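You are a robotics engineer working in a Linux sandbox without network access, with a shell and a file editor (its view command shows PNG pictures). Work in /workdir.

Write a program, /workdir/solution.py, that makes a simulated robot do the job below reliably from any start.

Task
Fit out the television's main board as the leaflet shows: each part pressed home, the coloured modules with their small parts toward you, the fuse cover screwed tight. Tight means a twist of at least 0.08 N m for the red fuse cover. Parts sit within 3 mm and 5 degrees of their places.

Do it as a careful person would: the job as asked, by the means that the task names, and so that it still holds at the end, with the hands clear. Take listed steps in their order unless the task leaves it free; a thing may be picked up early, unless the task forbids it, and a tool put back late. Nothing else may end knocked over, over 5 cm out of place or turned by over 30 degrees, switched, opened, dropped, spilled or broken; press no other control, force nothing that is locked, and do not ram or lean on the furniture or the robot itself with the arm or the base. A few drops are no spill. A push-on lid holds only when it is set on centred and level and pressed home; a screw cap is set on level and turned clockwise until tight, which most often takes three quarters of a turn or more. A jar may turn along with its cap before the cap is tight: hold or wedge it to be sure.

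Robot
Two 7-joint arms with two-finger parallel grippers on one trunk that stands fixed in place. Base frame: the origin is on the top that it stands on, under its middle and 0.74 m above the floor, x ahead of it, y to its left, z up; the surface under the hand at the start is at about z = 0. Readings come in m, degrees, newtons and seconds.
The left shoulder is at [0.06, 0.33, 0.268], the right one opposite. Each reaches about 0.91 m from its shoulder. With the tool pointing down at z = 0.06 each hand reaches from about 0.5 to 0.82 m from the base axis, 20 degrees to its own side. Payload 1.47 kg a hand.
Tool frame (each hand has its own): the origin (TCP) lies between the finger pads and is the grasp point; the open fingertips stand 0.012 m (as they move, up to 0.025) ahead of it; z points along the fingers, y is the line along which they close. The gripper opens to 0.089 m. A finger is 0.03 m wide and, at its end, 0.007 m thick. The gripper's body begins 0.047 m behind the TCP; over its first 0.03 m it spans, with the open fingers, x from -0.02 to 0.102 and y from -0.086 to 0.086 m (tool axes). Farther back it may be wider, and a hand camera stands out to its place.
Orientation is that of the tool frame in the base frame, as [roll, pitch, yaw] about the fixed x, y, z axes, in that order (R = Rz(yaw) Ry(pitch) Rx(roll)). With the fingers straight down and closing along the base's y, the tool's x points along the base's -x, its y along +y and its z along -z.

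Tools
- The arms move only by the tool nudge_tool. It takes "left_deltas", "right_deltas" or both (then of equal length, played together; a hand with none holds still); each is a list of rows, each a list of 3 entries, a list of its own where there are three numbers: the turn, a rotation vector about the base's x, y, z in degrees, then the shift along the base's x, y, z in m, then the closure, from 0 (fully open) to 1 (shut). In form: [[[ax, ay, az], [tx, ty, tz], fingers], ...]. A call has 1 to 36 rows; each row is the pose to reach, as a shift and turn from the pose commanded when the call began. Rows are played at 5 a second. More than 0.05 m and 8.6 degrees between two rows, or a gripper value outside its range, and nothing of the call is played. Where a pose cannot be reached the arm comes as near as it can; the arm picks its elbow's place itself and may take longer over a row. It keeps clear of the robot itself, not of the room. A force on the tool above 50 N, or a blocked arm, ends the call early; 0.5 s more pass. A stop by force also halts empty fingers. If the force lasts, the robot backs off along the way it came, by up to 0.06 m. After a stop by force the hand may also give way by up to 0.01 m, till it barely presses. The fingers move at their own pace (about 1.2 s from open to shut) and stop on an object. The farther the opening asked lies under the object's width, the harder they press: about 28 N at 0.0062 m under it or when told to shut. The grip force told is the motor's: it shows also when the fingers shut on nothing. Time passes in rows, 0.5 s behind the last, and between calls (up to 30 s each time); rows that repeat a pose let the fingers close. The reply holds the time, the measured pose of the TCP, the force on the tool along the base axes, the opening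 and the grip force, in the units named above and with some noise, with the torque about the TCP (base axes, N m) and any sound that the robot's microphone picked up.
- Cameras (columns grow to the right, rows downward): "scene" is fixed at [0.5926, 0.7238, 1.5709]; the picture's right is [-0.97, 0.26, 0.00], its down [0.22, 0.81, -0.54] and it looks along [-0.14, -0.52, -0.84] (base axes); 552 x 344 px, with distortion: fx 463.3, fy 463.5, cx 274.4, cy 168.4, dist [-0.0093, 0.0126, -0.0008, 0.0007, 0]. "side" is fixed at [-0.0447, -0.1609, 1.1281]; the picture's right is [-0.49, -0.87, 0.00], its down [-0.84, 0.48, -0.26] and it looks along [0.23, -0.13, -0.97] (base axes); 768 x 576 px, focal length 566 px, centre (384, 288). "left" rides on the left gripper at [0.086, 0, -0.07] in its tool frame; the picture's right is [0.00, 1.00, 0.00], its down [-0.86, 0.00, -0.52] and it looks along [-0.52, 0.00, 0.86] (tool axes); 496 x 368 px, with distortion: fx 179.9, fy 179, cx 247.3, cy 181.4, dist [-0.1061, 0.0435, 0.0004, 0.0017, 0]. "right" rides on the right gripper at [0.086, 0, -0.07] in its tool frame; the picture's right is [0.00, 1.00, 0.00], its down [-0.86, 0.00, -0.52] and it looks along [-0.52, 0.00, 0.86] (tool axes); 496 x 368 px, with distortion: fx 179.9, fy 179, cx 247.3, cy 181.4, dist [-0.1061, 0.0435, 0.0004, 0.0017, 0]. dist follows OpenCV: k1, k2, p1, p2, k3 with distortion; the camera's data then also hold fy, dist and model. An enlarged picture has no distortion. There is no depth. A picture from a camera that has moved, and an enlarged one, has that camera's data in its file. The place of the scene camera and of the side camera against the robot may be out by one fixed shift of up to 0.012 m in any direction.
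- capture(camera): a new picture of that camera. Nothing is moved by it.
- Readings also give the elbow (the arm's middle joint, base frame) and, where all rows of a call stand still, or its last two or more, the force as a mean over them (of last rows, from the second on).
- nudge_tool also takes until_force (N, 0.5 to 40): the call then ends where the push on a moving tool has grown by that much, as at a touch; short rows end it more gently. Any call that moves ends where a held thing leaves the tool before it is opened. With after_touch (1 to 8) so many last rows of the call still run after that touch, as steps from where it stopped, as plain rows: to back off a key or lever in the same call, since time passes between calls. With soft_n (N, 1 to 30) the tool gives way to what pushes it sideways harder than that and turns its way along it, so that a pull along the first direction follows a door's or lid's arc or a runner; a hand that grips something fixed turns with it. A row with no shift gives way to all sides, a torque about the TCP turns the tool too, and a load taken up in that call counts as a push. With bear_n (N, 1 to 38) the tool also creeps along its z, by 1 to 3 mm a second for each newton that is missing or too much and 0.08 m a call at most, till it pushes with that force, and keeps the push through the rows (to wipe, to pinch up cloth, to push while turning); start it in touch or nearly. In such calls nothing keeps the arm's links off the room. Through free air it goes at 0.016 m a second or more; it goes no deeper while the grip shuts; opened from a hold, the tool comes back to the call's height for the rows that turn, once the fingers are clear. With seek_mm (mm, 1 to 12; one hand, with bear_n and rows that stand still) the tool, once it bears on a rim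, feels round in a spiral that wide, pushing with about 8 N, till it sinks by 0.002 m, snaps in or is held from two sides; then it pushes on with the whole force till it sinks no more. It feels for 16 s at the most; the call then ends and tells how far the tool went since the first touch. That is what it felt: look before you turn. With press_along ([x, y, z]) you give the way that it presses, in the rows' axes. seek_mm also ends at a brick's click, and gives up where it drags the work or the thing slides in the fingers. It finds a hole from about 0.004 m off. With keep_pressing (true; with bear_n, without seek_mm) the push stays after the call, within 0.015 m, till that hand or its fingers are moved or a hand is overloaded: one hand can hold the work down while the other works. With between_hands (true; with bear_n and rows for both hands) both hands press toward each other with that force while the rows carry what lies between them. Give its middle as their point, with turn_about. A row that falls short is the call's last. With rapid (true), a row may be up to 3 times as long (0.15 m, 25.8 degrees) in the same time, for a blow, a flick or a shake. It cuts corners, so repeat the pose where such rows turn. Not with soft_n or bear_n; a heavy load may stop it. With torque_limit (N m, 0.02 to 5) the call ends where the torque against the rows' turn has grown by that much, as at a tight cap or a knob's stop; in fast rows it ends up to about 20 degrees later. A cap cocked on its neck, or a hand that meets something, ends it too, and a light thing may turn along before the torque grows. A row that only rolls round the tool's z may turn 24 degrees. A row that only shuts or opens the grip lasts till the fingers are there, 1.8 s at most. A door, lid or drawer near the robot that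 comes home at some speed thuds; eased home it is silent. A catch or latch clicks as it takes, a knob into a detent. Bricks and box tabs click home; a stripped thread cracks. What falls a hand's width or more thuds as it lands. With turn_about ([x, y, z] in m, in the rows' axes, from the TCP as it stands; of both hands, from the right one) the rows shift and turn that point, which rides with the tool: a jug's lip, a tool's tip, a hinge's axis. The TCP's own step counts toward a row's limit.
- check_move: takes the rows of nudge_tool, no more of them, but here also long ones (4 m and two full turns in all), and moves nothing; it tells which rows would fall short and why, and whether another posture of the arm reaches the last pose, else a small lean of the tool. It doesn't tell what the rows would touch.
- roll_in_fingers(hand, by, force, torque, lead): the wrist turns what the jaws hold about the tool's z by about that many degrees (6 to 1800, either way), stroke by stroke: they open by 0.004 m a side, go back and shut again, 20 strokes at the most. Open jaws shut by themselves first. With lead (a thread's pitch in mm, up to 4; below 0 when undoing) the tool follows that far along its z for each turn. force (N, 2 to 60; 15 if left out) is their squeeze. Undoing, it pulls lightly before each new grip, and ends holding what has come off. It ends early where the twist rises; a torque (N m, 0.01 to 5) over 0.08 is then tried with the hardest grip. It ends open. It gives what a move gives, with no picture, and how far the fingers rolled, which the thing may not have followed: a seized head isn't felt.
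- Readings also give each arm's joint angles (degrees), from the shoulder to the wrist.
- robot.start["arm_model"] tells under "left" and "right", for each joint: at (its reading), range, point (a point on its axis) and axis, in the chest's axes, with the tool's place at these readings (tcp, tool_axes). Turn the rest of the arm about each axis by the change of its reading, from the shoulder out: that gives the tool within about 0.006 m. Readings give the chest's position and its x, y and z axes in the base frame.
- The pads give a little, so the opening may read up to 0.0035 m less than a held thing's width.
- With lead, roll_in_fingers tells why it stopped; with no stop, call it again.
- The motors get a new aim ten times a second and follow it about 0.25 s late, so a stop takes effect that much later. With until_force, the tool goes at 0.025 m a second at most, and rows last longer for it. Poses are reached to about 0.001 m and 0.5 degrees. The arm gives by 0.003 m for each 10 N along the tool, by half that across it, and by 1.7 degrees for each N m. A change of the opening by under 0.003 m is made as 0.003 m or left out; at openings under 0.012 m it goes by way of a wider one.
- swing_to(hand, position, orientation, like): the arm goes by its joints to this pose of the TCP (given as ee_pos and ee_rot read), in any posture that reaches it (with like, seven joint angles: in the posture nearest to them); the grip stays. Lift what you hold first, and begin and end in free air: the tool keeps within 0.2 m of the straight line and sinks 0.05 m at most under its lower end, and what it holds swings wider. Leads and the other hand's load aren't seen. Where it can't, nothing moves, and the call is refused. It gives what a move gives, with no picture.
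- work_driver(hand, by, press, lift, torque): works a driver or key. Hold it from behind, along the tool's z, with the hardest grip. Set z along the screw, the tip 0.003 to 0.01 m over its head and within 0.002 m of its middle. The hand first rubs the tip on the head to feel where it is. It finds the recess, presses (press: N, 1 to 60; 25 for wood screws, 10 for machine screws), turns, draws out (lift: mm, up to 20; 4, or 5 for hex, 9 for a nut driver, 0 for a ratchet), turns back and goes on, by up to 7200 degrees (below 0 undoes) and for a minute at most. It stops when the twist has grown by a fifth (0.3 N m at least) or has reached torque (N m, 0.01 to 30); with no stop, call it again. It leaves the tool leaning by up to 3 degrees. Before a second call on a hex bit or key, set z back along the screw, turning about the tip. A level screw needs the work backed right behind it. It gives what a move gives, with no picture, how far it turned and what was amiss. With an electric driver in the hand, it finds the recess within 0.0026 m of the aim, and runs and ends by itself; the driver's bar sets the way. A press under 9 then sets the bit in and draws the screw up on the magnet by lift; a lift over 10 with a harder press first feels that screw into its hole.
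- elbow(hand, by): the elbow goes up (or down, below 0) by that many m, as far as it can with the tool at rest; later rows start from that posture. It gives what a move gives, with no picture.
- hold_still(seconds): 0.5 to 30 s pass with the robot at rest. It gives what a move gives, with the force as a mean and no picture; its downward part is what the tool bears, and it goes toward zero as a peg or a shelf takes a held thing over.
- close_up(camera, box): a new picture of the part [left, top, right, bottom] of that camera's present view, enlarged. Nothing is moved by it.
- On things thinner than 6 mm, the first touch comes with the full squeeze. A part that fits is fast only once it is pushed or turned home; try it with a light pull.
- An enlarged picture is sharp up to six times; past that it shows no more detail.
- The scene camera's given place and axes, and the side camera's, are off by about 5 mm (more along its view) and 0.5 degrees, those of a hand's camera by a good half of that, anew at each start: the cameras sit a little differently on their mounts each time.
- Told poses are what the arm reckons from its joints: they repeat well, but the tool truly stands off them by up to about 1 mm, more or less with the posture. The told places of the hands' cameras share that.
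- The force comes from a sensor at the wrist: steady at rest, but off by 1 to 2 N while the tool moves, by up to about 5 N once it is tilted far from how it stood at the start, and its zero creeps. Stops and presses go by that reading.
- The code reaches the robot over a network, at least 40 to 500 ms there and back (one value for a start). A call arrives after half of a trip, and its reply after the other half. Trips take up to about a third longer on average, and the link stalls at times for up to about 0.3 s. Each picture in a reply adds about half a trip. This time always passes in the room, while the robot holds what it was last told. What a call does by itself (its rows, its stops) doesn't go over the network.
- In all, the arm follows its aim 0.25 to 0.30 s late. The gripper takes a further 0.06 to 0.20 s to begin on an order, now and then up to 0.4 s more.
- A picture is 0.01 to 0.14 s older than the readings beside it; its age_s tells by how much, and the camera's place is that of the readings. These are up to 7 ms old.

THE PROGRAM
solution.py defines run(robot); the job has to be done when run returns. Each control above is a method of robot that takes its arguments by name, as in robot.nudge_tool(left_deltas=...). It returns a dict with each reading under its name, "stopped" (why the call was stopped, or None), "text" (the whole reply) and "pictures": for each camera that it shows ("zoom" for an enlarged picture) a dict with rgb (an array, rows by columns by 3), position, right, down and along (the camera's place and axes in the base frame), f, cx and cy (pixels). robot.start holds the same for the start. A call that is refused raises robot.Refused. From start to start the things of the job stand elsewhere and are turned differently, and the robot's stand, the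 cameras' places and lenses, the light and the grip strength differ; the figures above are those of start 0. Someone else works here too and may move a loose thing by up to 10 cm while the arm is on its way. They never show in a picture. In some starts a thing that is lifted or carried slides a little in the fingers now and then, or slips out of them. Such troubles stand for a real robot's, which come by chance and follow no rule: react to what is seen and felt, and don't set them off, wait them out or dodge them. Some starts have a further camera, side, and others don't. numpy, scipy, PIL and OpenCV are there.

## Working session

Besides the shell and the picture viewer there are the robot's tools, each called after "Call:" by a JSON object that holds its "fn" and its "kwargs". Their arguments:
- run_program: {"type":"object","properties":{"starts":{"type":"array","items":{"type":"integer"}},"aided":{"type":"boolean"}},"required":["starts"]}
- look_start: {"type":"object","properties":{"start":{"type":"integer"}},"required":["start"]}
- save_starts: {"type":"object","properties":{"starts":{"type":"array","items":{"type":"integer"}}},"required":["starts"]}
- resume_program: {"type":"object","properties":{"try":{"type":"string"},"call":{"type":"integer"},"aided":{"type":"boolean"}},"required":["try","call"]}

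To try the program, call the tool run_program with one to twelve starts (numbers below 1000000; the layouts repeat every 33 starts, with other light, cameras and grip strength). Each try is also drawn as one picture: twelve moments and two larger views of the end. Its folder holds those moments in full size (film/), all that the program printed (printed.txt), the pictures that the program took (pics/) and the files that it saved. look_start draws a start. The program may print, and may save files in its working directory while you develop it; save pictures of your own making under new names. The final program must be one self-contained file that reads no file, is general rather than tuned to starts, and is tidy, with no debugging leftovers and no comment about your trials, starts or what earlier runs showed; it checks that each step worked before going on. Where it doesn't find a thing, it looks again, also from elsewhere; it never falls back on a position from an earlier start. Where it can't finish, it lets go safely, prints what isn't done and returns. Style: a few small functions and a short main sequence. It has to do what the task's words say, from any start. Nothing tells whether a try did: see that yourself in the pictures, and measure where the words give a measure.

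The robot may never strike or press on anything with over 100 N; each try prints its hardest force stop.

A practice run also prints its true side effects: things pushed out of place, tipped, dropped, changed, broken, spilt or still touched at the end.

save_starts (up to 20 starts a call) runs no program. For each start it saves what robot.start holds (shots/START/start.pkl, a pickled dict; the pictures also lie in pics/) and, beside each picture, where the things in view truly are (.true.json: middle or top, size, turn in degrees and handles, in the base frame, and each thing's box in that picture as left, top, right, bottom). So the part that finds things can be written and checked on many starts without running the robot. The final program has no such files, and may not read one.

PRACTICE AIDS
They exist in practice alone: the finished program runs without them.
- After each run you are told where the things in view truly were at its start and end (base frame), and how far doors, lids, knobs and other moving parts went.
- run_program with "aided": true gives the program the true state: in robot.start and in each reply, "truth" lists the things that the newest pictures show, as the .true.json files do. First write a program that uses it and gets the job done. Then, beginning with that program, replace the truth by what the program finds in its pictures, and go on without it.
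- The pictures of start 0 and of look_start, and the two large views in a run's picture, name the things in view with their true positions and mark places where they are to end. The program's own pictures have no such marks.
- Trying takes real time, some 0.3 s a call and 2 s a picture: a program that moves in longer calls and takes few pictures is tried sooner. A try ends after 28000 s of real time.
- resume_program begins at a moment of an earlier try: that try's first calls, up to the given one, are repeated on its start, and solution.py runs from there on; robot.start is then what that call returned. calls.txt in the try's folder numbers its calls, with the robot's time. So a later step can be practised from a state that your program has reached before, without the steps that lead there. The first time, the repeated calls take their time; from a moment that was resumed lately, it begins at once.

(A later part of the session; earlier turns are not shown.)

```bash
cd /workdir && cat src/20_arm* src/25_clearance* src/40_motion*
```

```text
# ---------------------------------------------------------------- the arms' geometry
# Joint angles are in degrees and in the right arm's sense; lengths are those of an arm stretched upward.

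SHOULDER = {"left": np.array([0.06, 0.33, 0.268]), "right": np.array([0.06, -0.33, 0.268])}
SENSE = {"left": np.array([-1, 1, -1, 1, -1, 1, -1]), "right": np.ones(7)}
ELBOW, WRIST = np.array([0.0525, 0, 0.293]), np.array([-0.025, 0, 0.6355])
TOOL = pose([-0.101, 0, 0.8824], np.diag([-1, -1, 1]))
PIVOTS = np.array([0 * Z, 0 * Z, 0 * Z, ELBOW, WRIST, WRIST, TOOL[:3, 3]])
LOWEST, HIGHEST = np.array([-175, -116, -175, -3, -175, -95, -175]), np.array([175, 118, 175, 181, 175, 178, 175])
DOWN = pose(axes=np.diag([-1, 1, -1]))
CAMERA = pose([0.086, 0, -0.07], np.array([[0, 1, 0], [-0.8555, 0, -0.5178], [-0.5178, 0, 0.8555]]).T)
WIDEST = 88.9 * MM


def beads(a, b, radius):
    """Balls (centre and radius) that fill a capsule given in mm."""
    count = 1 + int(np.ceil(np.linalg.norm(np.subtract(b, a)) / (0.8 * radius)))
    return np.c_[np.linspace(a, b, count), np.full(count, radius)] * MM


LIMBS = [(0, beads((0, 0, -240), (0, 0, -110), 50)), (1, beads((0, 0, -70), (0, 0, 5), 52)),
         (2, beads((0, 65, 0), (0, 65, 110), 50)), (2, beads((0, 0, 130), (0, 0, 200), 48)),
         (3, beads((15, 0, 230), (52, 0, 293), 48)), (4, beads((52, -60, 293), (-25, -50, 390), 46)),
         (4, beads((-25, 0, 400), (-25, 0, 470), 43)), (5, beads((-25, -30, 500), (-25, -60, 530), 33)),
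         (5, beads((-25, -68, 560), (-25, -85, 635), 35)), (6, beads((-25, -55, 635), (-25, 0, 635), 43)),
         (6, beads((-101, 0, 615), (-101, 0, 700), 42))]
LINK_BALLS = np.vstack([balls for _, balls in LIMBS])
LINK_OF = np.concatenate([[link] * len(balls) for link, balls in LIMBS])
BODY_BALLS = np.vstack([beads((0, -14, -105), (0, 14, -105), 38), beads((0, 0, -150), (0, 0, -130), 42),
                        beads((0, -24, -67), (0, 24, -67), 20), beads((-43, 0, -92), (-43, 0, -106), 19),
                        beads((45, 0, -110), (75, 0, -95), 14), beads((89, -4, -74), (89, 4, -74), 22)])


def tip_ahead(opening):
    """How far the fingertips stand ahead of the TCP."""
    return np.sqrt(0.055 ** 2 - (opening / 2 - 0.009) ** 2) - 0.0299


@cache
def finger_balls(opening):
    """Points on both fingers and balls round their knuckles, in the tool frame."""
    inner, tip = opening / 2 / MM, tip_ahead(opening) / MM
    skin = [(x, y, tip - back, 0) for back in (0, 5, 10, 16, 23, 31, 40, 50) for x in (-15.5, -8, 0, 8, 15.5)
            for y in (inner, inner + 7 + 0.44 * back)]
    finger = np.vstack([np.array(skin) * MM, beads((0, inner + 22, tip - 64), (0, 42, -90), 20)])
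    return np.vstack([finger, finger * [1, -1, 1, 1]])


def hand_balls(opening, load=np.empty((0, 3))):
    """The gripper and the points of what it holds, in the tool frame."""
    return np.vstack([BODY_BALLS, finger_balls(opening), np.c_[load, np.zeros(len(load))]])


def spin(axis, degrees):
    cross = np.cross(np.eye(3), axis)
    angle = np.radians(degrees)[..., None, None]
    return np.eye(3) + np.sin(angle) * cross + (1 - np.cos(angle)) * (cross @ cross)


def links(side, joints):
    """How each link is displaced from the stretched arm, for rows of joint angles."""
    out = np.tile(pose(SHOULDER[side]), (len(joints), 8, 1, 1))
    for j, pivot in enumerate(PIVOTS):
        R, before = spin(Y if j % 2 else Z, joints[:, j]), out[:, j, :3, :3]
        out[:, j + 1, :3, :3] = before @ R
        out[:, j + 1, :3, 3] = out[:, j, :3, 3] + (before @ (pivot - R @ pivot)[..., None])[..., 0]
    return out


def tool_pose(side, joints):
    return links(side, joints[None])[0, 7] @ TOOL


def arm_balls(side, joints, hand):
    """Centres of the links' balls and then of the hand's (given in the tool frame), for rows of joint angles."""
    local = np.vstack([LINK_BALLS[:, :3] * [1, SENSE[side][0], 1], apply(TOOL, hand[:, :3])])
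    frames = links(side, joints)[:, np.r_[LINK_OF, np.full(len(hand), 7)], :3]
    return np.einsum("nbij,bj->nbi", frames[..., :3], local) + frames[..., 3]


def postures(side, T):
    """Joint angles that reach the tool pose T: a row for each branch and angle of the last joint, NaN if none."""
    q7 = np.repeat(np.arange(-168.0, 169, 4), 2)
    R6 = T[:3, :3] @ TOOL[:3, :3].T @ spin(Z, -q7)
    seen = (SHOULDER[side] - T[:3, 3]) @ R6 - (WRIST - TOOL[:3, 3])
    forearm = WRIST - ELBOW
    with np.errstate(invalid="ignore"):
        bend = np.arccos(((seen ** 2).sum(1) - ELBOW @ ELBOW - forearm @ forearm)
                         / (2 * np.linalg.norm(ELBOW) * np.linalg.norm(forearm)))
        q4 = np.degrees(bend + np.arctan2(*ELBOW[::2]) - np.arctan2(*forearm[::2]))
        wanted = -spin(Y, -q4) @ ELBOW - forearm
        q6 = np.degrees(np.resize([1, -1], len(q7)) * np.arccos(wanted[:, 2] / np.hypot(seen[:, 0], seen[:, 2]))
                        - np.arctan2(seen[:, 0], seen[:, 2]))
    tipped = (spin(Y, q6) @ seen[..., None])[..., 0]
    q5 = np.degrees(np.arctan2(0, wanted[:, 0]) - np.arctan2(tipped[:, 1], tipped[:, 0]))
    R3 = R6 @ (spin(Y, q4) @ spin(Z, q5) @ spin(Y, q6)).transpose(0, 2, 1)
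    shoulder = np.degrees(np.c_[np.arctan2(R3[:, 1, 2], R3[:, 0, 2]), np.arccos(np.clip(R3[:, 2, 2], -1, 1)),
                                np.arctan2(R3[:, 2, 1], -R3[:, 2, 0])])
    rest = np.c_[q4, q5, q6, q7]
    joints = np.vstack([np.c_[shoulder, rest], np.c_[shoulder * [1, -1, 1] + [180, 0, 180], rest]])
    joints = (joints + 180) % 360 - 180
    joints[~((joints > LOWEST + 4) & (joints < HIGHEST - 4)).all(1)] = np.nan
    return joints


def casing(balls):
    return block(UNKNOWN, *np.c_[(balls[:, :3] - balls[:, 3:]).min(0), (balls[:, :3] + balls[:, 3:]).max(0)] / MM)


LIMB_SOLIDS = {side: [casing(balls * [1, sense[0], 1, 1]) for _, balls in LIMBS] for side, sense in SENSE.items()}
PALM = block(UNKNOWN, 42, 172, (-160, -47))


def limbs(side, joints, tcp, opening):
    """The arm and its hand as bodies that may hide things."""
    inner, tip = opening / 2 / MM, tip_ahead(opening) / MM
    finger = Solid(UNKNOWN, *([(-16, inner, z), (16, inner, z), (16, inner + thick, z), (-16, inner + thick, z)]
                              for z, thick in ((tip - 75, 42), (tip + 1, 8))))
    frames = links(side, joints[None])[0]
    return [([finger, PALM], tcp), ([finger], tcp @ turn(Z, 180)),
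            *(([solid], frames[link]) for solid, (link, _) in zip(LIMB_SOLIDS[side], LIMBS))]
# ---------------------------------------------------------------- keeping clear

FAR, SAFE, LINK_MARGIN, ARMS_APART = 40 * MM, 12 * MM, 8 * MM, 14 * MM
LEVER = np.radians([0.65, 0.65, 0.5, 0.55, 0.3, 0.28, 0.12])        # about how far a degree moves the hand
PARKED = np.array([0.0, -20, 0, 68, 0, 122, 0])
EASY = np.array([90, 70, 90, 150, 175, 175, 175])
STAND = [drum(UNKNOWN, 100, (0, 78)), block(UNKNOWN, (-105, 78), 66, (72, 135)),
         block(UNKNOWN, (-260, 20), 220, (780, 1300)),
         *(solid for y in (-330, 330) for solid in (drum(UNKNOWN, 128, (0, 12), at=(60, y)),
                                                    block(UNKNOWN, (-40, 60), 60, (0, 55), at=(0, y))))]
MAST = beads((-12, 0, 140), (-190, 0, 800), 38)
OPEN_HAND = hand_balls(WIDEST)
# The robot keeps its hands, which it takes for open ones, this far from the feet of its arms.
KEEP_OUT = np.vstack([balls for y in (-330, 330)
                      for balls in (beads((76, y, 54), (59, y, 139), 63), beads((60, y, 150), (60, y, 270), 55))])


class Obstacles:
    """Boxes round the solids of (solids, pose) bodies, and balls."""

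    def __init__(self, bodies, balls):
        boxes = [(T @ pose(solid.middle), solid.half, 0.0) for solids, T in bodies for solid in solids]
        boxes += [(pose(ball[:3]), np.zeros(3), ball[3]) for ball in balls]
        frames, self.half, self.radius = (np.array(column) for column in zip(*boxes))
        self.middle, self.axes = frames[:, :3, 3], frames[:, :3, :3]
        extent = (np.abs(self.axes) @ self.half[..., None])[..., 0] + self.radius[:, None] + FAR
        self.low, self.high = self.middle - extent, self.middle + extent

    def gaps(self, centres, radii):
        """The least clearance of each row of balls, FAR at most."""
        centres = np.ascontiguousarray(centres.transpose(0, 2, 1))
        low, high = (centres - radii).min(2), (centres + radii).max(2)
        row, box = np.nonzero(((low[:, None] < self.high) & (high[:, None] > self.low)).all(2))
        local = self.axes[box].transpose(0, 2, 1) @ (centres[row] - self.middle[box, :, None])
        out = np.abs(local) - self.half[box, :, None]
        distance = np.sqrt((np.maximum(out, 0) ** 2).sum(1)) + np.minimum(out.max(1), 0)
        gaps = np.full(len(centres), FAR)
        np.minimum.at(gaps, row, (distance - radii).min(1) - self.radius[box])
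        return gaps

    def hand_gaps(self, poses, hand):
        poses = np.asarray(poses)
        return np.minimum(*(self.gaps(balls[:, :3] @ poses[:, :3, :3].transpose(0, 2, 1) + poses[:, None, :3, 3], balls[:, 3])
                            for balls in (hand[hand[:, 3] > 0], hand[hand[:, 3] == 0])))

    def link_gaps(self, side, joints, hand):
        """Clearance of the links from these obstacles, and of the links and the hand from one another."""
        hand = hand[(hand[:, 3] > 0) | (np.arange(len(hand)) % 9 == 0)]
        centres = arm_balls(side, joints, hand)
        radii, link = np.r_[LINK_BALLS[:, 3], hand[:, 3]], np.r_[LINK_OF, np.full(len(hand), 7)]
        a, b = np.nonzero((link - link[:, None] >= 3) | ((link == 7) & (link[:, None] == 5)))
        room = radii[a] + radii[b] + 14 * MM * (link[a] < 5)
        own = (np.linalg.norm(centres[:, a] - centres[:, b], axis=2) - room).min(1)
        limbs = (link >= 2) & (link < 7)
        return np.minimum(own, self.gaps(centres[:, limbs], radii[limbs] + LINK_MARGIN))

    def arm_gaps(self, side, joints, hand):
        tools = links(side, joints)[:, 7] @ TOOL
        return np.min([self.link_gaps(side, joints, hand), self.hand_gaps(tools, hand),
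                       ARM_FEET.hand_gaps(tools, OPEN_HAND)], axis=0)


ARM_FEET = Obstacles([], KEEP_OUT)


def stride(a, b):
    return np.linalg.norm((b - a) * LEVER, axis=-1)


def find_way(side, start, goal, hand, obstacles, rng, detour=False):
    """Postures to pass through from start to goal with straight moves of the joints, or None."""
    def gaps(joints):
        return obstacles.arm_gaps(side, joints, hand)

    def free(a, b):
        line = np.linspace(a, b, 3 + int(stride(a, b) / (12 * MM)))
        need = np.minimum(SAFE, np.minimum(*(gap - 2 * MM + 0.1 * stride(end, line) for end, gap in ends)))
        return all((gaps(line[part]) >= need[part]).all() for part in np.s_[::4, :])

    ends = list(zip((start, goal), gaps(np.array([start, goal]))))
    if not detour and free(start, goal):
        return [goal]
    for scatter in (20, 35, 55):
        share = rng.choice([0, 0.25, 0.5, 0.75, 1], (160, 1))
        raised = rng.random((160, 1)) * scatter / 55
        nodes = (start + share * (goal - start)) * (1 - raised) + raised * PARKED
        nodes = np.clip(nodes + rng.normal(size=nodes.shape) * scatter * 0.6, LOWEST + 8, HIGHEST - 8)
        nodes = nodes[(nodes[:, 1] > -55) & ((links(side, nodes)[:, 7] @ TOOL)[:, 0, 3] > 0.15)]
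        nodes = np.vstack([start, goal, nodes[gaps(nodes) > 2 * SAFE][:60]])
        length, checked = stride(nodes[:, None], nodes) + 0.1, set()
        length[:2, :2] = 0
        for _ in range(80):
            before = dijkstra(length, indices=1, return_predecessors=True)[1]
            way = [0]
            while way[-1] > 1 or len(way) == 1:
                way.append(before[way[-1]])
            if way[-1] < 0:
                break
            for a, b in zip(way, way[1:]):
                if (a, b) not in checked and not free(nodes[a], nodes[b]):
                    length[a, b] = length[b, a] = 0
                    break
                checked.add((a, b))
            else:
                return list(nodes[way[1:]])
    return None


def reachable(side, poses, hand, obstacles, near):
    """The best posture for moving straight through the tool poses: (cost, joints at the first), or None."""
    room = ARM_FEET.hand_gaps(poses, OPEN_HAND).min()
    if room < 1 * MM:
        return None
    rows = np.array([postures(side, T) for T in poses])
    rows = rows[:, (rows[..., 5] > 10).all(0) & (stride(rows[:-1], rows[1:]) < 0.3).all(0)]
    slack = np.minimum(rows - LOWEST, HIGHEST - rows).min((0, 2))
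    elbows = links(side, rows[-1])[:, 3, 2] @ np.r_[ELBOW, 1]
    cost = (0.5 * stride(near, rows[0]) + 0.02 * np.maximum(20 - slack, 0) + 2 * (0.56 - elbows)
            + 0.01 * np.maximum(45 - rows[..., 3].min(0), 0) + 0.01 * np.maximum(np.abs(rows[0]) - EASY, 0).sum(1))
    for some in np.split(np.argsort(cost), [6]):
        if len(some):
            gap = np.min([obstacles.link_gaps(side, joints[some], hand) for joints in rows], 0)
            total = np.where(gap < 4 * MM, np.inf, cost[some] + 15 * np.maximum(0.025 - gap, 0))
            if total.min() < np.inf:
                return total.min() + 60 * max(0, 0.02 - room), rows[0, some[total.argmin()]]
    return None
# ---------------------------------------------------------------- moving an arm

class Setback(Exception):
    """A step didn't go as planned."""


class NoWay(Setback):
    """No clear way was found for an arm."""


class Arm:
    def __init__(self, robot, side):
        self.robot, self.side = robot, side
        self.mount = np.eye(4)      # the camera's true pose from its told one
        self.wood = np.zeros(3)     # the tone of the bench in that camera
        self.closure, self.snapped = 0.0, False
        self.part = self.grasp = None
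        self.barred = []            # tool poses that the robot wouldn't go to
        self.read(robot.start)

    def read(self, reply):
        def reading(name):
            return np.array(reply[f"{self.side}_{name}"], float)

        self.tcp = pose(reading("ee_pos"), Rotation.from_euler("xyz", reading("ee_rot"), degrees=True).as_matrix())
        self.joints = reading("joint angles") * SENSE[self.side]
        self.force, self.opening = reading("contact_force"), float(reading("opening"))
        self.stopped = reply.get("stopped")
        self.snapped |= any(line.startswith("heard") and "snap" in line for line in reply.get("text", "").split("\n"))
        return reply

    def call(self, control, **arguments):
        self.stopped = None
        try:
            reply = self.read(getattr(self.robot, control)(**arguments))
        except self.robot.Refused as refusal:
            raise Setback(f"{control} was refused: {refusal}") from None
        if self.part and self.opening < 0.4 * self.grasp.width:
            lost, self.part = self.part, None
            raise Setback(f"the {lost.kind.name} slipped out of the fingers")
        return reply

    def hand(self):
        """The balls of the gripper and of what it holds."""
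        if not self.part:
            return hand_balls(self.opening)
        return hand_balls(self.opening, apply(inverse(self.grasp.tool), self.part.kind.skin.points[::5]))

    def play(self, steps, **options):
        rows = [[np.degrees(step[3:]).tolist(), step[:3].tolist(), self.closure] for step in steps]
        self.call("nudge_tool", **{f"{self.side}_deltas": rows}, **options)

    def shift(self, by):
        """Move by so much and come to rest, so that the force reads true."""
        self.play([np.r_[by, 0, 0, 0]] * 3)

    def slide(self, goal, pace=25 * MM, **options):
        """Go straight to the goal, so far a row."""
        step = step_between(self.tcp, goal)
        count = int(np.clip(np.ceil(max(np.linalg.norm(step[:3]) / pace, np.degrees(np.linalg.norm(step[3:])) / 6)), 1, 35))
        self.play([step * min(1, row / count) for row in range(1, count + 2)], **options)

    def feel_way(self, goal, force=8):
        """Go to the goal through what should be free air."""
        self.slide(goal, until_force=force)
        if self.stopped:
            raise Setback(f"the {self.side} hand met something: {self.stopped}")
        if np.linalg.norm(self.tcp[:3, 3] - goal[:3, 3]) > 4 * MM:
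            self.barred.append(goal)
            raise Setback(f"the {self.side} hand fell short")

    def shuns(self, T):
        steps = (step_between(T, other) for other in self.barred)
        return any(np.linalg.norm(step[:2]) < 25 * MM and np.linalg.norm(step[3:]) < 0.4 for step in steps)

    def set_opening(self, opening):
        self.closure = float(np.clip(1 - opening / WIDEST, 0, 1))
        self.play([np.zeros(6)])

    def swing(self, joints):
        """One straight move of the joints; it fails unless the whole arm arrives."""
        goal = tool_pose(self.side, joints)
        self.call("swing_to", hand=self.side, position=goal[:3, 3].tolist(), like=(joints * SENSE[self.side]).tolist(),
                  orientation=Rotation.from_matrix(goal[:3, :3]).as_euler("xyz", degrees=True).tolist())
        misses = np.linalg.norm(np.subtract(*arm_balls(self.side, np.array([joints, self.joints]), BODY_BALLS)), axis=1)
        if self.stopped or misses[-1] > 12 * MM or misses.max() > 45 * MM:
            raise Setback(f"the {self.side} arm didn't arrive: {self.stopped}")

    def hops(self, goal, least):
        """Split a straight move of the joints till the tool keeps close to a straight line in each piece."""
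        for count in range(least, 8):
            line = np.linspace(self.joints, goal, 8 * count + 1)
            path = (links(self.side, line)[:, 7] @ TOOL)[:, :3, 3]
            chords = np.concatenate([np.linspace(a, b, 9)[:-1] for a, b in zip(path[::8], path[8::8])])
            if np.linalg.norm(path[:-1] - chords, axis=1).max() < 0.1 and (chords - path[:-1])[:, 2].max() < 0.035:
                break
        return line[8::8]

    def picture(self, points=None):
        """An enlarged picture that takes in the points, or the whole view."""
        lens = self.robot.start["pictures"][self.side]
        size = np.array(lens["rgb"].shape[1::-1])
        low, high = np.zeros(2), size
        if points is not None:
            local = apply(inverse(self.tcp @ CAMERA @ self.mount), points)
            flat = np.clip(local[:, :2] / np.maximum(local[:, 2:], 0.01), -1.4, 1.4)
            bulge = np.polyval([*lens["dist"][1::-1], 1], (flat ** 2).sum(1, keepdims=True))
            pixels = flat * bulge * lens["f"] + [lens["cx"], lens["cy"]]
            low = np.clip(pixels.min(0), 0, size - 20)
            high = np.clip(pixels.max(0), low + 20, size)
        return self.robot.close_up(camera=self.side, box=np.round([*low, *high]).astype(int).tolist())["pictures"]["zoom"]
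```

```bash
cd /workdir && cat src/30_vision* src/35_search*
```

```text
# ---------------------------------------------------------------- pictures

def sample(image, pixels):
    return cv2.remap(image, pixels.astype(np.float32), None, cv2.INTER_LINEAR, borderMode=cv2.BORDER_REPLICATE)


class View:
    """An enlarged (so undistorted) picture, the pose of its camera and the robot's limbs that may be in it."""

    def __init__(self, picture, mount, wood, limbs):
        axes = Rotation.from_matrix(np.column_stack([picture[k] for k in ("right", "down", "along")]))
        self.told = pose(picture["position"], axes.as_matrix())
        self.pose, self.wood, self.limbs = self.told @ mount, wood, limbs
        self.f, self.centre = picture["f"], np.array([picture["cx"], picture["cy"]])
        self.rgb = picture["rgb"].astype(np.float32)
        self.size = np.array(self.rgb.shape[1::-1])
        self.columns, self.rows = self.size // 2        # of the grid on which colours are judged
        self.grid = np.stack(np.meshgrid(np.arange(self.columns), np.arange(self.rows)), -1) * 2 + 0.5

    @property
    def eye(self):
        return self.pose[:3, 3]

    @cached_property
    def slopes(self):
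        level = cv2.GaussianBlur(np.log(self.rgb + 25), (0, 0), 0.8)
        return [cv2.Scharr(level, -1, *order, scale=1 / 32) for order in ((1, 0), (0, 1))]

    @cached_property
    def tones(self):
        """Brightness, red against green and green against blue on the grid, as logarithms."""
        return np.log(sample(self.rgb, self.grid).reshape(-1, 3) + 10) @ [[1 / 3, 1, 0], [1 / 3, -1, 1], [1 / 3, 0, -1]]

    @cached_property
    def likeness(self):
        """How well each colour suits each point of the grid: 0 for the best one, down to -4."""
        tones = (self.tones - self.wood).T.astype(np.float32, order="C")

        def chance(shade):
            off = sum(((tone - mean) / width) ** 2 for tone, mean, width in zip(tones, shade, shade[3:]))
            return (1 + off / 7) ** -5 / math.prod(shade[3:])

        chances = np.array([sum(map(chance, shades)) / len(shades) for shades in PALETTE.values()])
        return np.vstack([np.log(chances / chances.max(0) + 0.02), np.full_like(tones[0], -0.7)])

    def project(self, points):
        local = apply(inverse(self.pose), points)
        return local[..., :2] / np.maximum(local[..., 2:], 1e-6) * self.f + self.centre

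    def rays(self):
        flat = (self.grid.reshape(-1, 2) - self.centre) / self.f
        return np.c_[flat, np.ones(len(flat))] @ self.pose[:3, :3].T

    def shows(self, points, border):
        pixels = self.project(points)
        return ((pixels > border) & (pixels < self.size - 1 - border)).all(-1)


class Sight:
    """A view, the depth that the known bodies have in it and how well they explain its colours."""

    def __init__(self, view, bodies):
        self.view, self.rays = view, view.rays()
        self.depth, self.colour = np.full(len(self.rays), 10.0), np.full(len(self.rays), UNKNOWN)
        self.add(view.limbs + bodies)

    def add(self, bodies):
        depth, colour = cast(bodies, self.view.eye, self.rays)
        self.colour, self.depth = np.where(depth < self.depth, colour, self.colour), np.minimum(depth, self.depth)
        self.__dict__.pop("explained", None)

    @cached_property
    def explained(self):
        colours = self.colour.astype(np.uint8).reshape(self.view.rows, -1)
        borders = cv2.morphologyEx(colours, cv2.MORPH_GRADIENT, np.ones((3, 3), np.uint8)).ravel() > 0
        like = np.take_along_axis(self.view.likeness, self.colour[None], 0)[0]
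        return np.where(borders | (self.colour == PAPER), np.maximum(like, -0.7), like)

    def spots(self, points):
        """The grid's index for points in the camera's axes (x, y, z first), and whether they are in plain view."""
        view, depth = self.view, np.maximum(points[2], 1e-3)
        column, row = (((points[k] / depth * view.f + view.centre[k] + 0.5) / 2).astype(np.int32) for k in (0, 1))
        inside = (column > 1) & (column < view.columns - 2) & (row > 1) & (row < view.rows - 2)
        index = (row * view.columns + column) * inside
        return index, inside & (depth < self.depth[index] + 3 * MM)

    def sees(self, points):
        return self.spots(apply(inverse(self.view.pose), points).T)[1]

    def judge(self, skin, poses):
        """For each pose: how much better than the known bodies the skin explains the view, and its area in view."""
        local = (inverse(self.view.pose) @ poses)[:, :3].astype(np.float32)
        points = np.c_[skin.points, np.ones(len(skin.points))].T.astype(np.float32)
        index, seen = self.spots(local.transpose(1, 0, 2) @ points)
        to_eye = -unit(np.einsum("nij,ni->nj", local[:, :, :3], local[:, :, 3]))
        mirrors = (skin.colours == METAL) & (poses[:, 2, :3] @ skin.normals.T < 0.5)
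        area = np.maximum(to_eye @ skin.normals.T, 0) * (seen & ~mirrors) * skin.area / MM ** 2
        return np.array([(area * (self.view.likeness[skin.colours, index] - self.explained[index])).sum(1), area.sum(1)])


class Edges:
    """A model's edge points that a sight shows, and the steps in the picture within so many mm across them."""

    def __init__(self, sight, solids, T, reach, body=()):
        view = self.view = sight.view
        eye = apply(inverse(T), view.eye)
        point, inset, along, contour = (np.concatenate(a) for a in zip(*(solid.outline(eye) for solid in solids)))
        keep = np.flatnonzero(sight.sees(apply(T, point)))
        depth, _ = cast([([*solids, *body], np.eye(4))], eye, point[keep] - eye)
        keep = keep[(1 - depth) * np.linalg.norm(point[keep] - eye, axis=1) < 0.3 * MM]
        self.points, self.weight = (point + inset)[keep], np.where(contour[keep], 1.0, 0.5)
        if len(keep):
            self.width = max(2, round(reach * MM * view.f / np.linalg.norm(self.points - eye, axis=1).mean()))
            self.search(apply(T, self.points), along[keep] @ T[:3, :3].T)

    def search(self, points, along):
        self.pixels = self.view.project(points)
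        tangent = unit(self.view.project(points + along * 0.1 * MM) - self.pixels)
        self.normal = tangent[:, ::-1] * [1, -1]
        offsets = np.arange(-self.width - 1, self.width + 2)
        lines = self.pixels[:, None] + offsets[:, None] * self.normal[:, None]
        du, dv = (sum(sample(image, lines + k * tangent[:, None]) for k in (-2, 0, 2)) / 3 for image in self.view.slopes)
        across, lengthwise = (((du * way[:, :1, None] + dv * way[:, 1:, None]) ** 2).sum(2)
                              for way in (self.normal, tangent))
        step = np.sqrt(np.maximum(across - 3 * lengthwise, 0))
        before, here, after = step[:, :-2], step[:, 1:-1], step[:, 2:]
        peak = (here > before) & (here >= after)
        self.where = offsets[1:-1] + peak * 0.5 * (before - after) / np.minimum(before - 2 * here + after, -1e-9)
        self.strength = peak * here ** 2 / (here ** 2 + 0.03 ** 2)

    def pull(self, T, narrow):
        """The normal equations that draw the pose to the nearest steps, and how much of the edges has one."""
        view, world, sigma = self.view, apply(T, self.points), max(0.7, narrow * self.width)
        now = view.project(world)
        miss = self.where - ((now - self.pixels) * self.normal).sum(1, keepdims=True)
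        share = self.strength * np.exp(-0.5 * (miss / sigma) ** 2)
        support = share.sum(1)
        miss = (share * miss).sum(1) / (support + 1e-9)
        trust = self.weight * support / (support + 0.15) / (2 * sigma) ** 2
        gradient = np.c_[self.normal * view.f, -(self.normal * (now - view.centre)).sum(1)] @ view.pose[:3, :3].T
        gradient /= (world - view.eye) @ view.pose[:3, 2:3]
        jacobian = np.c_[gradient, np.cross(world - T[:3, 3], gradient)]
        return jacobian.T @ (jacobian * trust[:, None]), jacobian.T @ (miss * trust), self.weight @ share.max(1)


def edges_in(sights, *model):
    return [edges for sight in sights if len((edges := Edges(sight, *model)).points)]


def align(solids, T, sights, leeway, reaches=(3, 1.5, 0.8)):
    """Move a model onto the edges in the sights; returns its pose and the share of its edges that was found."""
    prior, stiffness = T, np.linalg.inv(leeway @ leeway.T)
    for reach in reaches:
        groups = edges_in(sights, solids, T, reach)
        if not groups:
            return T, 0.0
        for narrow in (0.6, 0.45, 0.35, 0.3, 0.3):
            matrix, pull, found = map(sum, zip(*(edges.pull(T, narrow) for edges in groups)))
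            T = displaced(T, np.linalg.solve(matrix + stiffness, pull + stiffness @ step_between(T, prior)))
    return T, found / (sum(edges.weight.sum() for edges in groups) + 3)


def solve_mount(views, seen, board):
    """The camera's mount and the board's pose that best explain where each view has seen the board."""
    marks = lattice((-0.09, 0, 0.09), (-0.16, -0.05, 0.05, 0.16), (0.034,))
    leeway = np.r_[spread(3, 0.3).diagonal(), spread([50, 50, 0.5], [0.05, 0.05, 5]).diagonal()]

    def bearings(camera, T):
        return unit(apply(inverse(camera) @ T, marks))

    def misses(x):
        mount, T = displaced(np.eye(4), x[:6]), displaced(board, x[6:])
        errors = [bearings(view.told @ mount, T) - bearings(view.pose, where) for view, where in zip(views, seen)]
        return np.r_[np.ravel(errors) / 0.003, x / leeway]

    x = least_squares(misses, np.zeros(12), x_scale=leeway).x
    return displaced(np.eye(4), x[:6]), displaced(board, x[6:])
# ---------------------------------------------------------------- finding things

RNG = np.random.default_rng(0)
WELL_SEEN, BARELY_SEEN = 0.52, 0.28       # shares of a model's edges that are found in pictures
UPRIGHT, LYING, UPSIDE_DOWN = [np.eye(4)], [turn(Y, 90), turn(Y, -90), turn(X, 90)], [turn(X, 180)]
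ANY_REST = UPRIGHT + LYING + UPSIDE_DOWN
QUARTER_TURNS = [pose(axes=axes) for axes in Rotation.create_group("O").as_matrix().round()]
BENCH_SKIN, BOARD_SKIN, LEAFLET_SKIN = Skin(FRAME + TRAYS, 1500), Skin(BOARD, 9000), Skin(LEAFLET, 600)


def judge(skin, poses, sights):
    return sum(sight.judge(skin, poses) for sight in sights)


def climb(skin, poses, sights, leeway, keeps=(32, 20, 14, 10, 8, 8, 6, 6)):
    """Shake the best of the poses, ever more gently, toward the colours in the sights; the best come first."""
    gains = np.concatenate([judge(skin, poses[k:k + 400], sights)[0] for k in range(0, len(poses), 400)])
    for stage, keep in enumerate(keeps):
        trials = np.repeat(poses[np.argsort(-gains)[:keep]], 14, axis=0)
        steps = RNG.normal(size=(len(trials), 6)) @ leeway.T * 0.78 ** stage
        steps[::14] = 0
        turns = Rotation.from_rotvec(steps[:, 3:]).as_matrix()
        arms = trials[:, :3, :3] @ skin.points.mean(0)
        trials[:, :3, 3] += steps[:, :3] + arms - np.einsum("nij,nj->ni", turns, arms)
        trials[:, :3, :3] = turns @ trials[:, :3, :3]
        gains = judge(skin, trials, sights)[0].reshape(-1, 14)
        poses, gains = trials[gains.argmax(1) + np.arange(0, len(trials), 14)], gains.max(1)
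    return poses[np.argsort(-gains)]


def resting(kind, feet, rests, step=15):
    """The poses in which a part rests over points of the floor, at every so many degrees of heading."""
    ways = [pose(((kind.middle - kind.corners) @ rest[2, :3]).max() * Z) @ turn(Z, yaw) @ rest @ pose(-kind.middle)
            for rest in rests for yaw in range(0, 360, step)]
    return np.concatenate([pose(foot) @ np.array(ways) for foot in feet])


def floor_under(bodies, points):
    """The points dropped onto the bodies, and the colour that each lands on."""
    eye = np.array([0.3, -0.1, 100.0])
    rays = points * [1, 1, 0] - eye
    depth, colour = cast(bodies, eye, rays)
    return eye + rays * np.minimum(depth, 2)[:, None], colour


def hot_spots(kind, floor, sight, count):
    """The points of the floor over which the sight shows most of the part's colours."""
    size, heights = np.sqrt(kind.bulk) * MM, np.array([kind.half[0], *kind.half[2] * np.array([1, 1.8])])
    view, probes = sight.view, (floor + heights[:, None, None] * Z).reshape(-1, 3)
    colours = [colour for colour in PALETTE if np.mean(kind.skin.colours == colour) > 0.2]
    width = max(2, round(0.35 * size * view.f / np.median(sight.depth)))
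    gain = cv2.blur((view.likeness[colours].max(0) - sight.explained).reshape(view.rows, -1), (width, width))
    index, seen = sight.spots(apply(inverse(view.pose), probes).T)
    found, heat = [], (seen * gain.ravel()[index]).reshape(3, -1).max(0)
    while len(found) < count and heat.max(initial=0) > 0.5:
        found.append(floor[heat.argmax()])
        heat[np.linalg.norm(floor - found[-1], axis=1) < 30 * MM] = 0
    return found


def pick_out(kinds, floor, sight, rests, visited):
    """The plainest sign of a part of these kinds over the floor's points, away from the visited places; or None."""
    best, found = 40, None
    for place in visited:
        floor = floor[np.linalg.norm(floor[:, :2] - place[:2], axis=1) > 15 * MM]
    for kind in kinds:
        for foot in hot_spots(kind, floor, sight, 2):
            T = climb(kind.skin, resting(kind, [foot], rests), [sight], spread([6, 6, 1], [0, 0, 12]))[0]
            gain, area = sight.judge(kind.skin, T[None])[:, 0]
            if gain - 0.8 * area > best and all(np.linalg.norm(apply(T, kind.middle) - place) > 15 * MM for place in visited):
                best, found = gain - 0.8 * area, Part(kind, T)
    return found


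@cache
def twins(kind):
    """The distinct turns after which a part, or its main solid, fills about the same space."""
    found = [np.eye(4)]
    for box, twist in itertools.product((kind, kind.solids[0]), QUARTER_TURNS):
        twin = pose(box.middle) @ twist @ pose(-box.middle)
        apart = np.abs(np.array(found)[:, None] @ kind.spins - twin)[..., 2 * kind.round:].max((2, 3))
        if apart.min() > 3 * MM and np.abs(np.abs(twist[:3, :3]) @ box.half - box.half).max() < 3.1 * MM:
            found.append(twin)
    return np.array(found)


def sunk(kind, T):
    """How many mm of a part would be under the bench's top."""
    return max(0, -apply(T, kind.corners)[:, 2].min() / MM)


def merit(kind, T, support, sights):
    """How likely a pose is: by the share of its edges that was found, its colours, its marks and how it rests."""
    gain, area = judge(kind.skin, T[None], sights)[:, 0]
    marks = edges_in(sights, kind.marks, T, 1.0, kind.solids) if kind.marks else []
    shown = sum(edges.pull(T, 0.6)[2] - 0.3 * edges.weight.sum() for edges in marks)
    return (4 * support + gain / (0.5 * area + 0.5 * len(sights) * kind.bulk)
            + 2 * shown / (sum(edges.weight.sum() for edges in marks) + 8)
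            + 0.6 * (np.abs(T[2, :3]).max() > 0.9995) - 0.3 * max(0, sunk(kind, T) - 2))


def colours_agree(kind, T, sights):
    gain, area = judge(kind.skin, T[None], sights)[:, 0]
    return gain >= 0.3 * area - 100


def unspun(kind, T, like):
    """The pose, with a round part turned about its axis so that its y lies as in the other pose."""
    x = unit(np.cross(like[:3, 1], T[:3, 2]))
    return pose(T[:3, 3], np.column_stack([x, np.cross(T[:3, 2], x), T[:3, 2]])) if kind.round else T


def plumb(kind, T):
    """The pose turned about the part's middle so that its steepest axis is vertical."""
    axis = T[:3, np.abs(T[2, :3]).argmax()]
    return displaced(T @ pose(kind.middle), np.r_[0, 0, 0, np.cross(axis, Z) / axis[2]]) @ pose(-kind.middle)


def pinpoint(kind, guesses, sights, tumbled=False):
    """The pose of a part in close sights, from guesses at it, and the share of its edges that was found."""
    if tumbled:
        middle = apply(guesses[0], kind.middle)
        guesses = np.array([pose(middle, axes) @ pose(-kind.middle) for axes in Rotation.random(600, RNG).as_matrix()])
    leeway = spread(6, 15) if tumbled else spread([6, 6, 3], [4, 4, 12])
    poses = climb(kind.skin, guesses, sights, leeway, keeps=(60, 40, 24, 16, 12, 10, 8, 8, 6))

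    def best_of(starts):
        fits = [align(kind.solids, T, sights, spread(4, 8)) for T in starts]
        fits += [align(kind.solids, plumb(kind, T), sights, spread(4, [0.1, 0.1, 8])) for T, _ in fits]
        return max(fits, key=lambda fit: merit(kind, *fit, sights))

    T, support = best_of(best_of([*poses[:4], guesses[0]])[0] @ twins(kind))
    if kind is FUSE and T[2, 2] < 0:
        T = T @ pose(2 * kind.middle) @ turn(X, 180)
    level = np.cross(T[:3, 2], Z if abs(T[2, 2]) < 0.95 else X)
    return unspun(kind, T, pose(axes=np.column_stack([X, level, Z]))), support


def recognise(kinds, guess, feet, sights):
    """The part, of one of the kinds, that close sights show where the guess is or over the feet; or None."""
    starts = {kind: np.concatenate([guess.pose[None], resting(kind, feet, ANY_REST)]) for kind in kinds}
    gains = {kind: judge(kind.skin, climb(kind.skin, poses, sights, spread([6, 6, 3], [4, 4, 12])), sights)[0].max()
             for kind, poses in starts.items()}
    most, fits = max(*gains.values(), 1), []

    def score(fit):
        return merit(*fit, sights) + 3 * judge(fit[0].skin, fit[1][None], sights)[0, 0] / most

    for tumbled in (False, True):
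        fits += [(kind, *pinpoint(kind, starts[kind], sights, tumbled))
                 for kind in sorted(kinds, key=gains.get)[-3:] if gains[kind] > 0.5 * most]
        if not fits:
            return None
        kind, T, support = max(fits, key=score)
        if support > WELL_SEEN:
            break
    gain, area = judge(kind.skin, T[None], sights)[:, 0]
    plain = gain > max(0.8 * area, 0.7 * len(sights) * kind.bulk) and support + 0.1 * min(3, gain / area) > WELL_SEEN
    return Part(kind, T) if plain and sunk(kind, T) < 4 else None


def find_board(sights):
    """The board with its trays, anywhere before the robot."""
    headings = np.array([turn(Z, yaw) for yaw in range(-24, 25, 8)])
    poses = np.concatenate([pose(at) @ headings for at in lattice(np.arange(0.15, 0.6, 0.025), np.arange(-0.6, 0.5, 0.025))])
    T = climb(BENCH_SKIN, poses, sights, spread([10, 10, 0], [0, 0, 3]), keeps=(8, 6, 4, 3, 2, 2, 2, 2, 1))[0]
    return align(BOARD + TRAYS, T, sights, spread([8, 8, 0], [0, 0, 2]), (8, 4))


def find_leaflet(board, sights):
    """The leaflet behind the board, in its own leaning frame."""
    places = lattice(np.arange(0.1, 0.35, 0.03), np.arange(-0.3, 0.31, 0.03))
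    T = climb(LEAFLET_SKIN, np.array([board @ pose(at) @ LEAFLET_LEAN for at in places]), sights,
              spread([10, 10, 0], [0, 0, 3]), keeps=(8, 6, 4, 3, 2, 2))[0]
    return max((align(LEAFLET, pose(back * board[:3, 0]) @ T, sights, spread([20, 20, 0], [0, 0, 5]), (20, 10, 5, 3))
                for back in np.arange(-0.12, 0.121, 0.02)), key=lambda fit: fit[1])
```

```bash
cd /workdir && cat src/50_cell* src/55_survey*
```

```text
# ---------------------------------------------------------------- the work cell

CRUISE = 95 * MM        # between jobs the hands and their loads keep above this
ATTITUDES = np.array([turn(Z, yaw) @ DOWN @ turn(Y, lean) for lean in (0, 18, -18, 36, -36) for yaw in range(0, 360, 30)])
VIEW_CHANGES = sorted(itertools.product((0, 25, -25, 50, -50, 90, -90, 180), (1, 0.6, 0.2), (0, 0.06, 0.14)),
                      key=lambda change: abs(change[0]) / 60 + 2 * (1 - change[1]) + 6 * change[2])


def backed_off(T, height):
    """The tool raised by that much on the line along which its open fingers pass a part."""
    way, raised = Z - T[..., 2:3, 1] * T[..., :3, 1], T.copy()
    raised[..., :3, 3] += way * height / way[..., 2:]
    return raised


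def aloft(T, hand):
    """The tool raised until all of the hand is at cruising height."""
    return backed_off(T, max(0, CRUISE + SAFE + 3 * MM - (apply(T, hand[:, :3])[:, 2] - hand[:, 3]).min()))


class Cell:
    """The two arms and what is known of the things round them."""

    def __init__(self, robot):
        self.arms = [Arm(robot, side) for side in SHOULDER]
        self.board = self.leaflet = None
        self.parts = []
        self.hints = []                 # places near which a part was lost
        self.busy = self.arms[0]        # the arm that was last at work

    def other(self, arm):
        return self.arms[arm is self.arms[0]]

    def loose(self, kind=None):
        return [part for part in self.parts if not part.home and kind in (None, part.kind)]

    def forget(self, part):
        if part in self.parts:
            self.parts.remove(part)
            self.hints = [part.middle, self.busy.tcp[:3, 3]]

    def fixtures(self):
        if self.leaflet is None:
            return [(STAND, np.eye(4)), ([block(WOOD, 4000, 4000, (-40, 0))], np.eye(4))]
        return [(STAND, np.eye(4)), (TABLE + SURROUNDS + TRAYS + NESTS + BOARD, self.board), (LEAFLET, self.leaflet)]

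    def bodies(self, *but):
        return self.fixtures() + [(part.kind.solids, part.pose) for part in self.parts if part not in but]

    def hulls(self, but=None):
        return [([part.kind.hull], part.pose) for part in self.parts if part is not but]

    def obstacles(self, arm, bodies, other_at=PARKED):
        hand = OPEN_HAND[OPEN_HAND[:, 3] > 0]
        radii = np.r_[LINK_BALLS[:, 3], hand[:, 3]] + ARMS_APART
        balls = np.c_[arm_balls(self.other(arm).side, other_at[None], hand)[0], radii]
        return Obstacles(self.fixtures() + bodies, np.vstack([MAST, balls]))

    def airspace(self, arm, other_at=PARKED):
        return self.obstacles(arm, [([block(UNKNOWN, 4000, 4000, (0, CRUISE / MM))], np.eye(4))], other_at)

    def rise(self, arm, **options):
        goal = aloft(arm.tcp, arm.hand())
        if goal[2, 3] > arm.tcp[2, 3] + 6 * MM:
            arm.slide(goal, **options)
            if arm.stopped:
                raise Setback(f"the {arm.side} hand is caught: {arm.stopped}")

    def park(self, arm):
        if stride(arm.joints, PARKED) > 0.03:
            self.travel(arm, PARKED)

    def travel(self, arm, goal):
        """Swing the arm to the goal posture along a clear way, with the other arm out of it."""
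        self.rise(arm)
        if goal is not PARKED:
            self.park(self.other(arm))
            self.busy = arm
        if stride(arm.joints, goal) < 5 * MM:
            return
        airspace, trouble = self.airspace(arm, self.other(arm).joints), "no clear way"
        for attempt in range(6):
            way, held = find_way(arm.side, arm.joints, goal, arm.hand(), airspace, RNG, attempt > 1), arm.part
            try:
                for corner in way or []:
                    for hop in arm.hops(corner, least=1 + attempt % 3):
                        arm.swing(hop)
                if way:
                    return
            except Setback as setback:
                if arm.stopped or arm.part is not held:
                    raise
                trouble = setback
        arm.barred.append(tool_pose(arm.side, goal))
        raise NoWay(f"the {arm.side} arm can't get there: {trouble}")

    def view(self, arm, points=None):
        robot = [body for each in self.arms for body in limbs(each.side, each.joints, each.tcp, each.opening)]
        return View(arm.picture(points), arm.mount, arm.wood, robot)

    def viewpoints(self, arm, target, eye):
        """The (cost, posture) options from which the arm's camera, at eye, has the target in clear view."""
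        airspace = self.airspace(arm)
        poses = ATTITUDES[angle((ATTITUDES @ CAMERA)[:, :3, :3] @ unit(Z - 0.3 * Y), unit(target - eye)) < 17]
        poses[:, :3, 3] = eye - poses[:, :3, :3] @ CAMERA[:3, 3]
        for T in poses[(airspace.hand_gaps(poses, OPEN_HAND) > SAFE) & (poses[:, 0, 3] > 0.03)]:
            option = not arm.shuns(T) and reachable(arm.side, [T], OPEN_HAND, airspace, arm.joints)
            if option and option[0] - 0.5 * stride(arm.joints, option[1]) < 0.7:
                if cast(limbs(arm.side, option[1], T, WIDEST), eye, around(target, 10 * MM) - eye)[0].min() > 1:
                    yield option[0] + angle(T[:3, 2], -Z) / 200, option[1]

    def face(self, target, heading, slant, distance, arms=None):
        """Bring a camera to look down at the target from about that compass heading and slant; returns its arm."""
        arms = arms or sorted(self.arms, key=lambda arm: np.linalg.norm(SHOULDER[arm.side] - target)
                              - min(0.15, stride(arm.joints, PARKED)))
        bodies = self.bodies()
        for swerve, share, farther in VIEW_CHANGES:
            eye = target + (distance + farther) * (turn(Z, heading + swerve) @ turn(Y, slant * share))[:3, 2]
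            if eye[0] > -0.02 and cast(bodies, eye, (target - eye)[None])[0][0] > 0.97:
                for arm in arms:
                    if options := list(itertools.islice(self.viewpoints(arm, target, eye), 5)):
                        with suppress(NoWay):
                            self.travel(arm, min(options, key=lambda option: option[0])[1])
                            arm.set_opening(WIDEST)
                            return arm
        return None
# ---------------------------------------------------------------- looking round

def locate_bench(cell):
    """Find the board and the leaflet from high above; while the board doesn't show, look from other sides too."""
    sights = []
    for swivel in (0, 25, -25):
        for arm in cell.arms:
            cell.travel(arm, PARKED + swivel * np.eye(7)[0])
            view = cell.view(arm)
            rays = view.rays()
            x, y, _ = (view.eye - rays * view.eye[2] / np.minimum(rays[:, 2:], -1e-6)).T
            view.wood = arm.wood = np.median(view.tones[(x > 0.1) & (x < 0.55) & (np.abs(y) < 0.55)], axis=0)
            sights.append(Sight(view, cell.fixtures()))
        board, support = find_board(sights)
        if support > 0.25:
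            break
    else:
        raise Setback("the board isn't to be seen")
    for sight in sights:
        sight.add([(SURROUNDS + TRAYS + BOARD, board)])
    cell.board, cell.leaflet = board, find_leaflet(board, sights)[0]


def calibrate(cell, arm):
    """Look at the board from four sides to learn how the arm's camera sits, and just where the board is."""
    corners = apply(cell.board, lattice((-0.115, 0, 0.115), (-0.185, 0, 0.185), (0.03,)))
    views = [cell.view(arm, corners) for heading in range(0, 360, 90) if cell.face(corners[4], heading, 18, 0.25, [arm])]
    if len(views) < 3:
        raise Setback(f"the {arm.side} camera can't get round the board")
    for shift, reaches in ((4, (3, 1.5, 0.8)), (1.5, (1.5, 0.8)), (1, (1, 0.8))):
        seen = []
        for view in views:
            view.pose = view.told @ arm.mount
            sights, T = [Sight(view, [(TABLE, cell.board)])], cell.board
            if shift > 2:
                T = climb(BOARD_SKIN, T[None], sights, spread([3, 3, 2], 0.3), keeps=(1, 2, 2, 2, 2, 1))[0]
            seen.append(align(BOARD, T, sights, spread(shift, 0.5), reaches)[0])
        arm.mount, cell.board = solve_mount(views, seen, cell.board)


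def floor_points(cell):
    """Points on all that a part could lie on within the arms' reach; on the board too once one has been lost."""
    bodies = [(STAND, np.eye(4)), (TABLE + SURROUNDS + TRAYS + FRAME, cell.board), (LEAFLET, cell.leaflet),
              *((part.kind.solids, part.pose) for part in cell.parts if part.home)]
    points, colour = floor_under(bodies, lattice(np.arange(-30, 850, 6), np.arange(-1100, 1100, 6)) * MM)
    reach = np.hypot(points[:, 0] - 0.06, np.abs(points[:, 1]) - 0.33)
    return points[~np.isin(colour, (-1, UNKNOWN, PAPER)) & (reach < 0.8) & ((colour != CIRCUIT) | bool(cell.hints))]


def missing(cell, kinds=KINDS):
    """Those of the kinds of which a part's place isn't known."""
    known = [part.kind for part in cell.parts]
    return [kind for kind in kinds if known.count(kind) < KINDS[kind]]


def telling_headings(part):
    """The two sides from which a part shows which way round it is."""
    axis = part.pose[:3, 2] if abs(part.pose[2, 2]) < 0.7 else Y if part.kind.round else part.pose[:3, 0]
    heading = np.degrees(np.arctan2(axis[1], axis[0]))
    return heading + 12, heading + 168


def inspect(cell, guess, kinds):
    """Look closely, from two sides, at a guess; the part of those kinds that is there takes its place and is returned."""
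    cell.forget(guess)
    part, sights, headings = guess, [], []
    while part and (fresh := [heading for heading in telling_headings(part)
                              if all(abs((heading - used + 180) % 360 - 180) > 50 for used in headings)]):
        headings += fresh
        for heading in fresh:
            if arm := cell.face(part.middle, heading, 34, 0.21):
                sights.append(Sight(cell.view(arm, around(part.middle, part.kind.radius + 22 * MM)), cell.bodies()))
        feet = floor_under([(TABLE + TRAYS + FRAME, cell.board)], part.middle[None])[0]
        part = recognise(missing(cell, kinds), part, feet, sights) if sights else None
    if part:
        cell.parts = [other for other in cell.parts if other.home or not other.overlaps(part)] + [part]
    return part


def take_stock(cell, view, floor, kinds, rests, visited):
    """Note the parts of those kinds that a view shows over the floor's points; returns which points it shows."""
    sight = Sight(view, cell.bodies(*cell.loose()))
    for part in cell.loose():
        gain, area = sight.judge(part.kind.skin, part.pose[None])[:, 0]
        if gain < -0.5 * area - 100:
            inspect(cell, part, KINDS)
    sight.add([(part.kind.solids, part.pose) for part in cell.loose()])
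    shown = view.shows(floor, 30) & sight.sees(floor + 12 * MM * Z)
    while guess := pick_out(missing(cell, kinds), floor[shown], sight, rests, visited):
        visited.append(guess.middle)
        if part := inspect(cell, guess, kinds):
            sight.add([(part.kind.solids, part.pose)])
    return shown


def look_closer(cell, target, heading, radius):
    arm = cell.face(target + 25 * MM * Z, heading, 23, 0.27)
    return arm and cell.view(arm, around(target, radius))


def search_racks(cell):
    for kinds, nests in RACKS:
        feet = apply(cell.board, np.array(nests) * MM)
        if missing(cell, kinds):
            if view := look_closer(cell, feet.mean(0), 160, np.ptp(feet, axis=0).max() / 2 + 50 * MM):
                take_stock(cell, view, feet, kinds, UPRIGHT, [])


def survey(cell, needed, seat):
    """Look for the parts whose places aren't known: in the racks, where one was lost, in its socket and all round."""
    search_racks(cell)
    floor, visited = floor_points(cell), []
    spots = floor[::17]
    apart = cdist(spots[:, :2], spots[:, :2])
    doubt = sum(weight * np.exp(-(np.linalg.norm((spots - centre)[:, :2], axis=1) / width) ** 2)
                for weight, centre, width in [(1, cell.board[:3, 3], 0.6), *((20, hint, 0.15) for hint in cell.hints)])
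    for looks in range(45):
        if looks and not missing(cell) or looks >= 20 and cell.loose(needed):
            break
        if looks % 20 == 3 and cell.hints and missing(cell, [needed]):
            inspect(cell, Part(needed, seat), [needed])
        if looks % 15 == 14:
            visited.clear()
        best = ((apart < 0.13) @ doubt).argmax()
        doubt[apart[best] < 0.1] *= 0.4
        if view := look_closer(cell, spots[best], RNG.uniform(0, 360), 0.15):
            doubt[take_stock(cell, view, floor, KINDS, ANY_REST, visited)[::17]] *= 0.05
    if not cell.loose(needed):
        cell.parts = [part for part in cell.parts if part.home]
        raise Setback(f"no {needed.name} is to be found")


def confirm(cell, part):
    """The part as a fresh look shows it."""
    found = inspect(cell, part, KINDS)
    if not found or found.kind is not part.kind:
        raise Setback(f"the {part.kind.name} isn't where it was")
    return found
```

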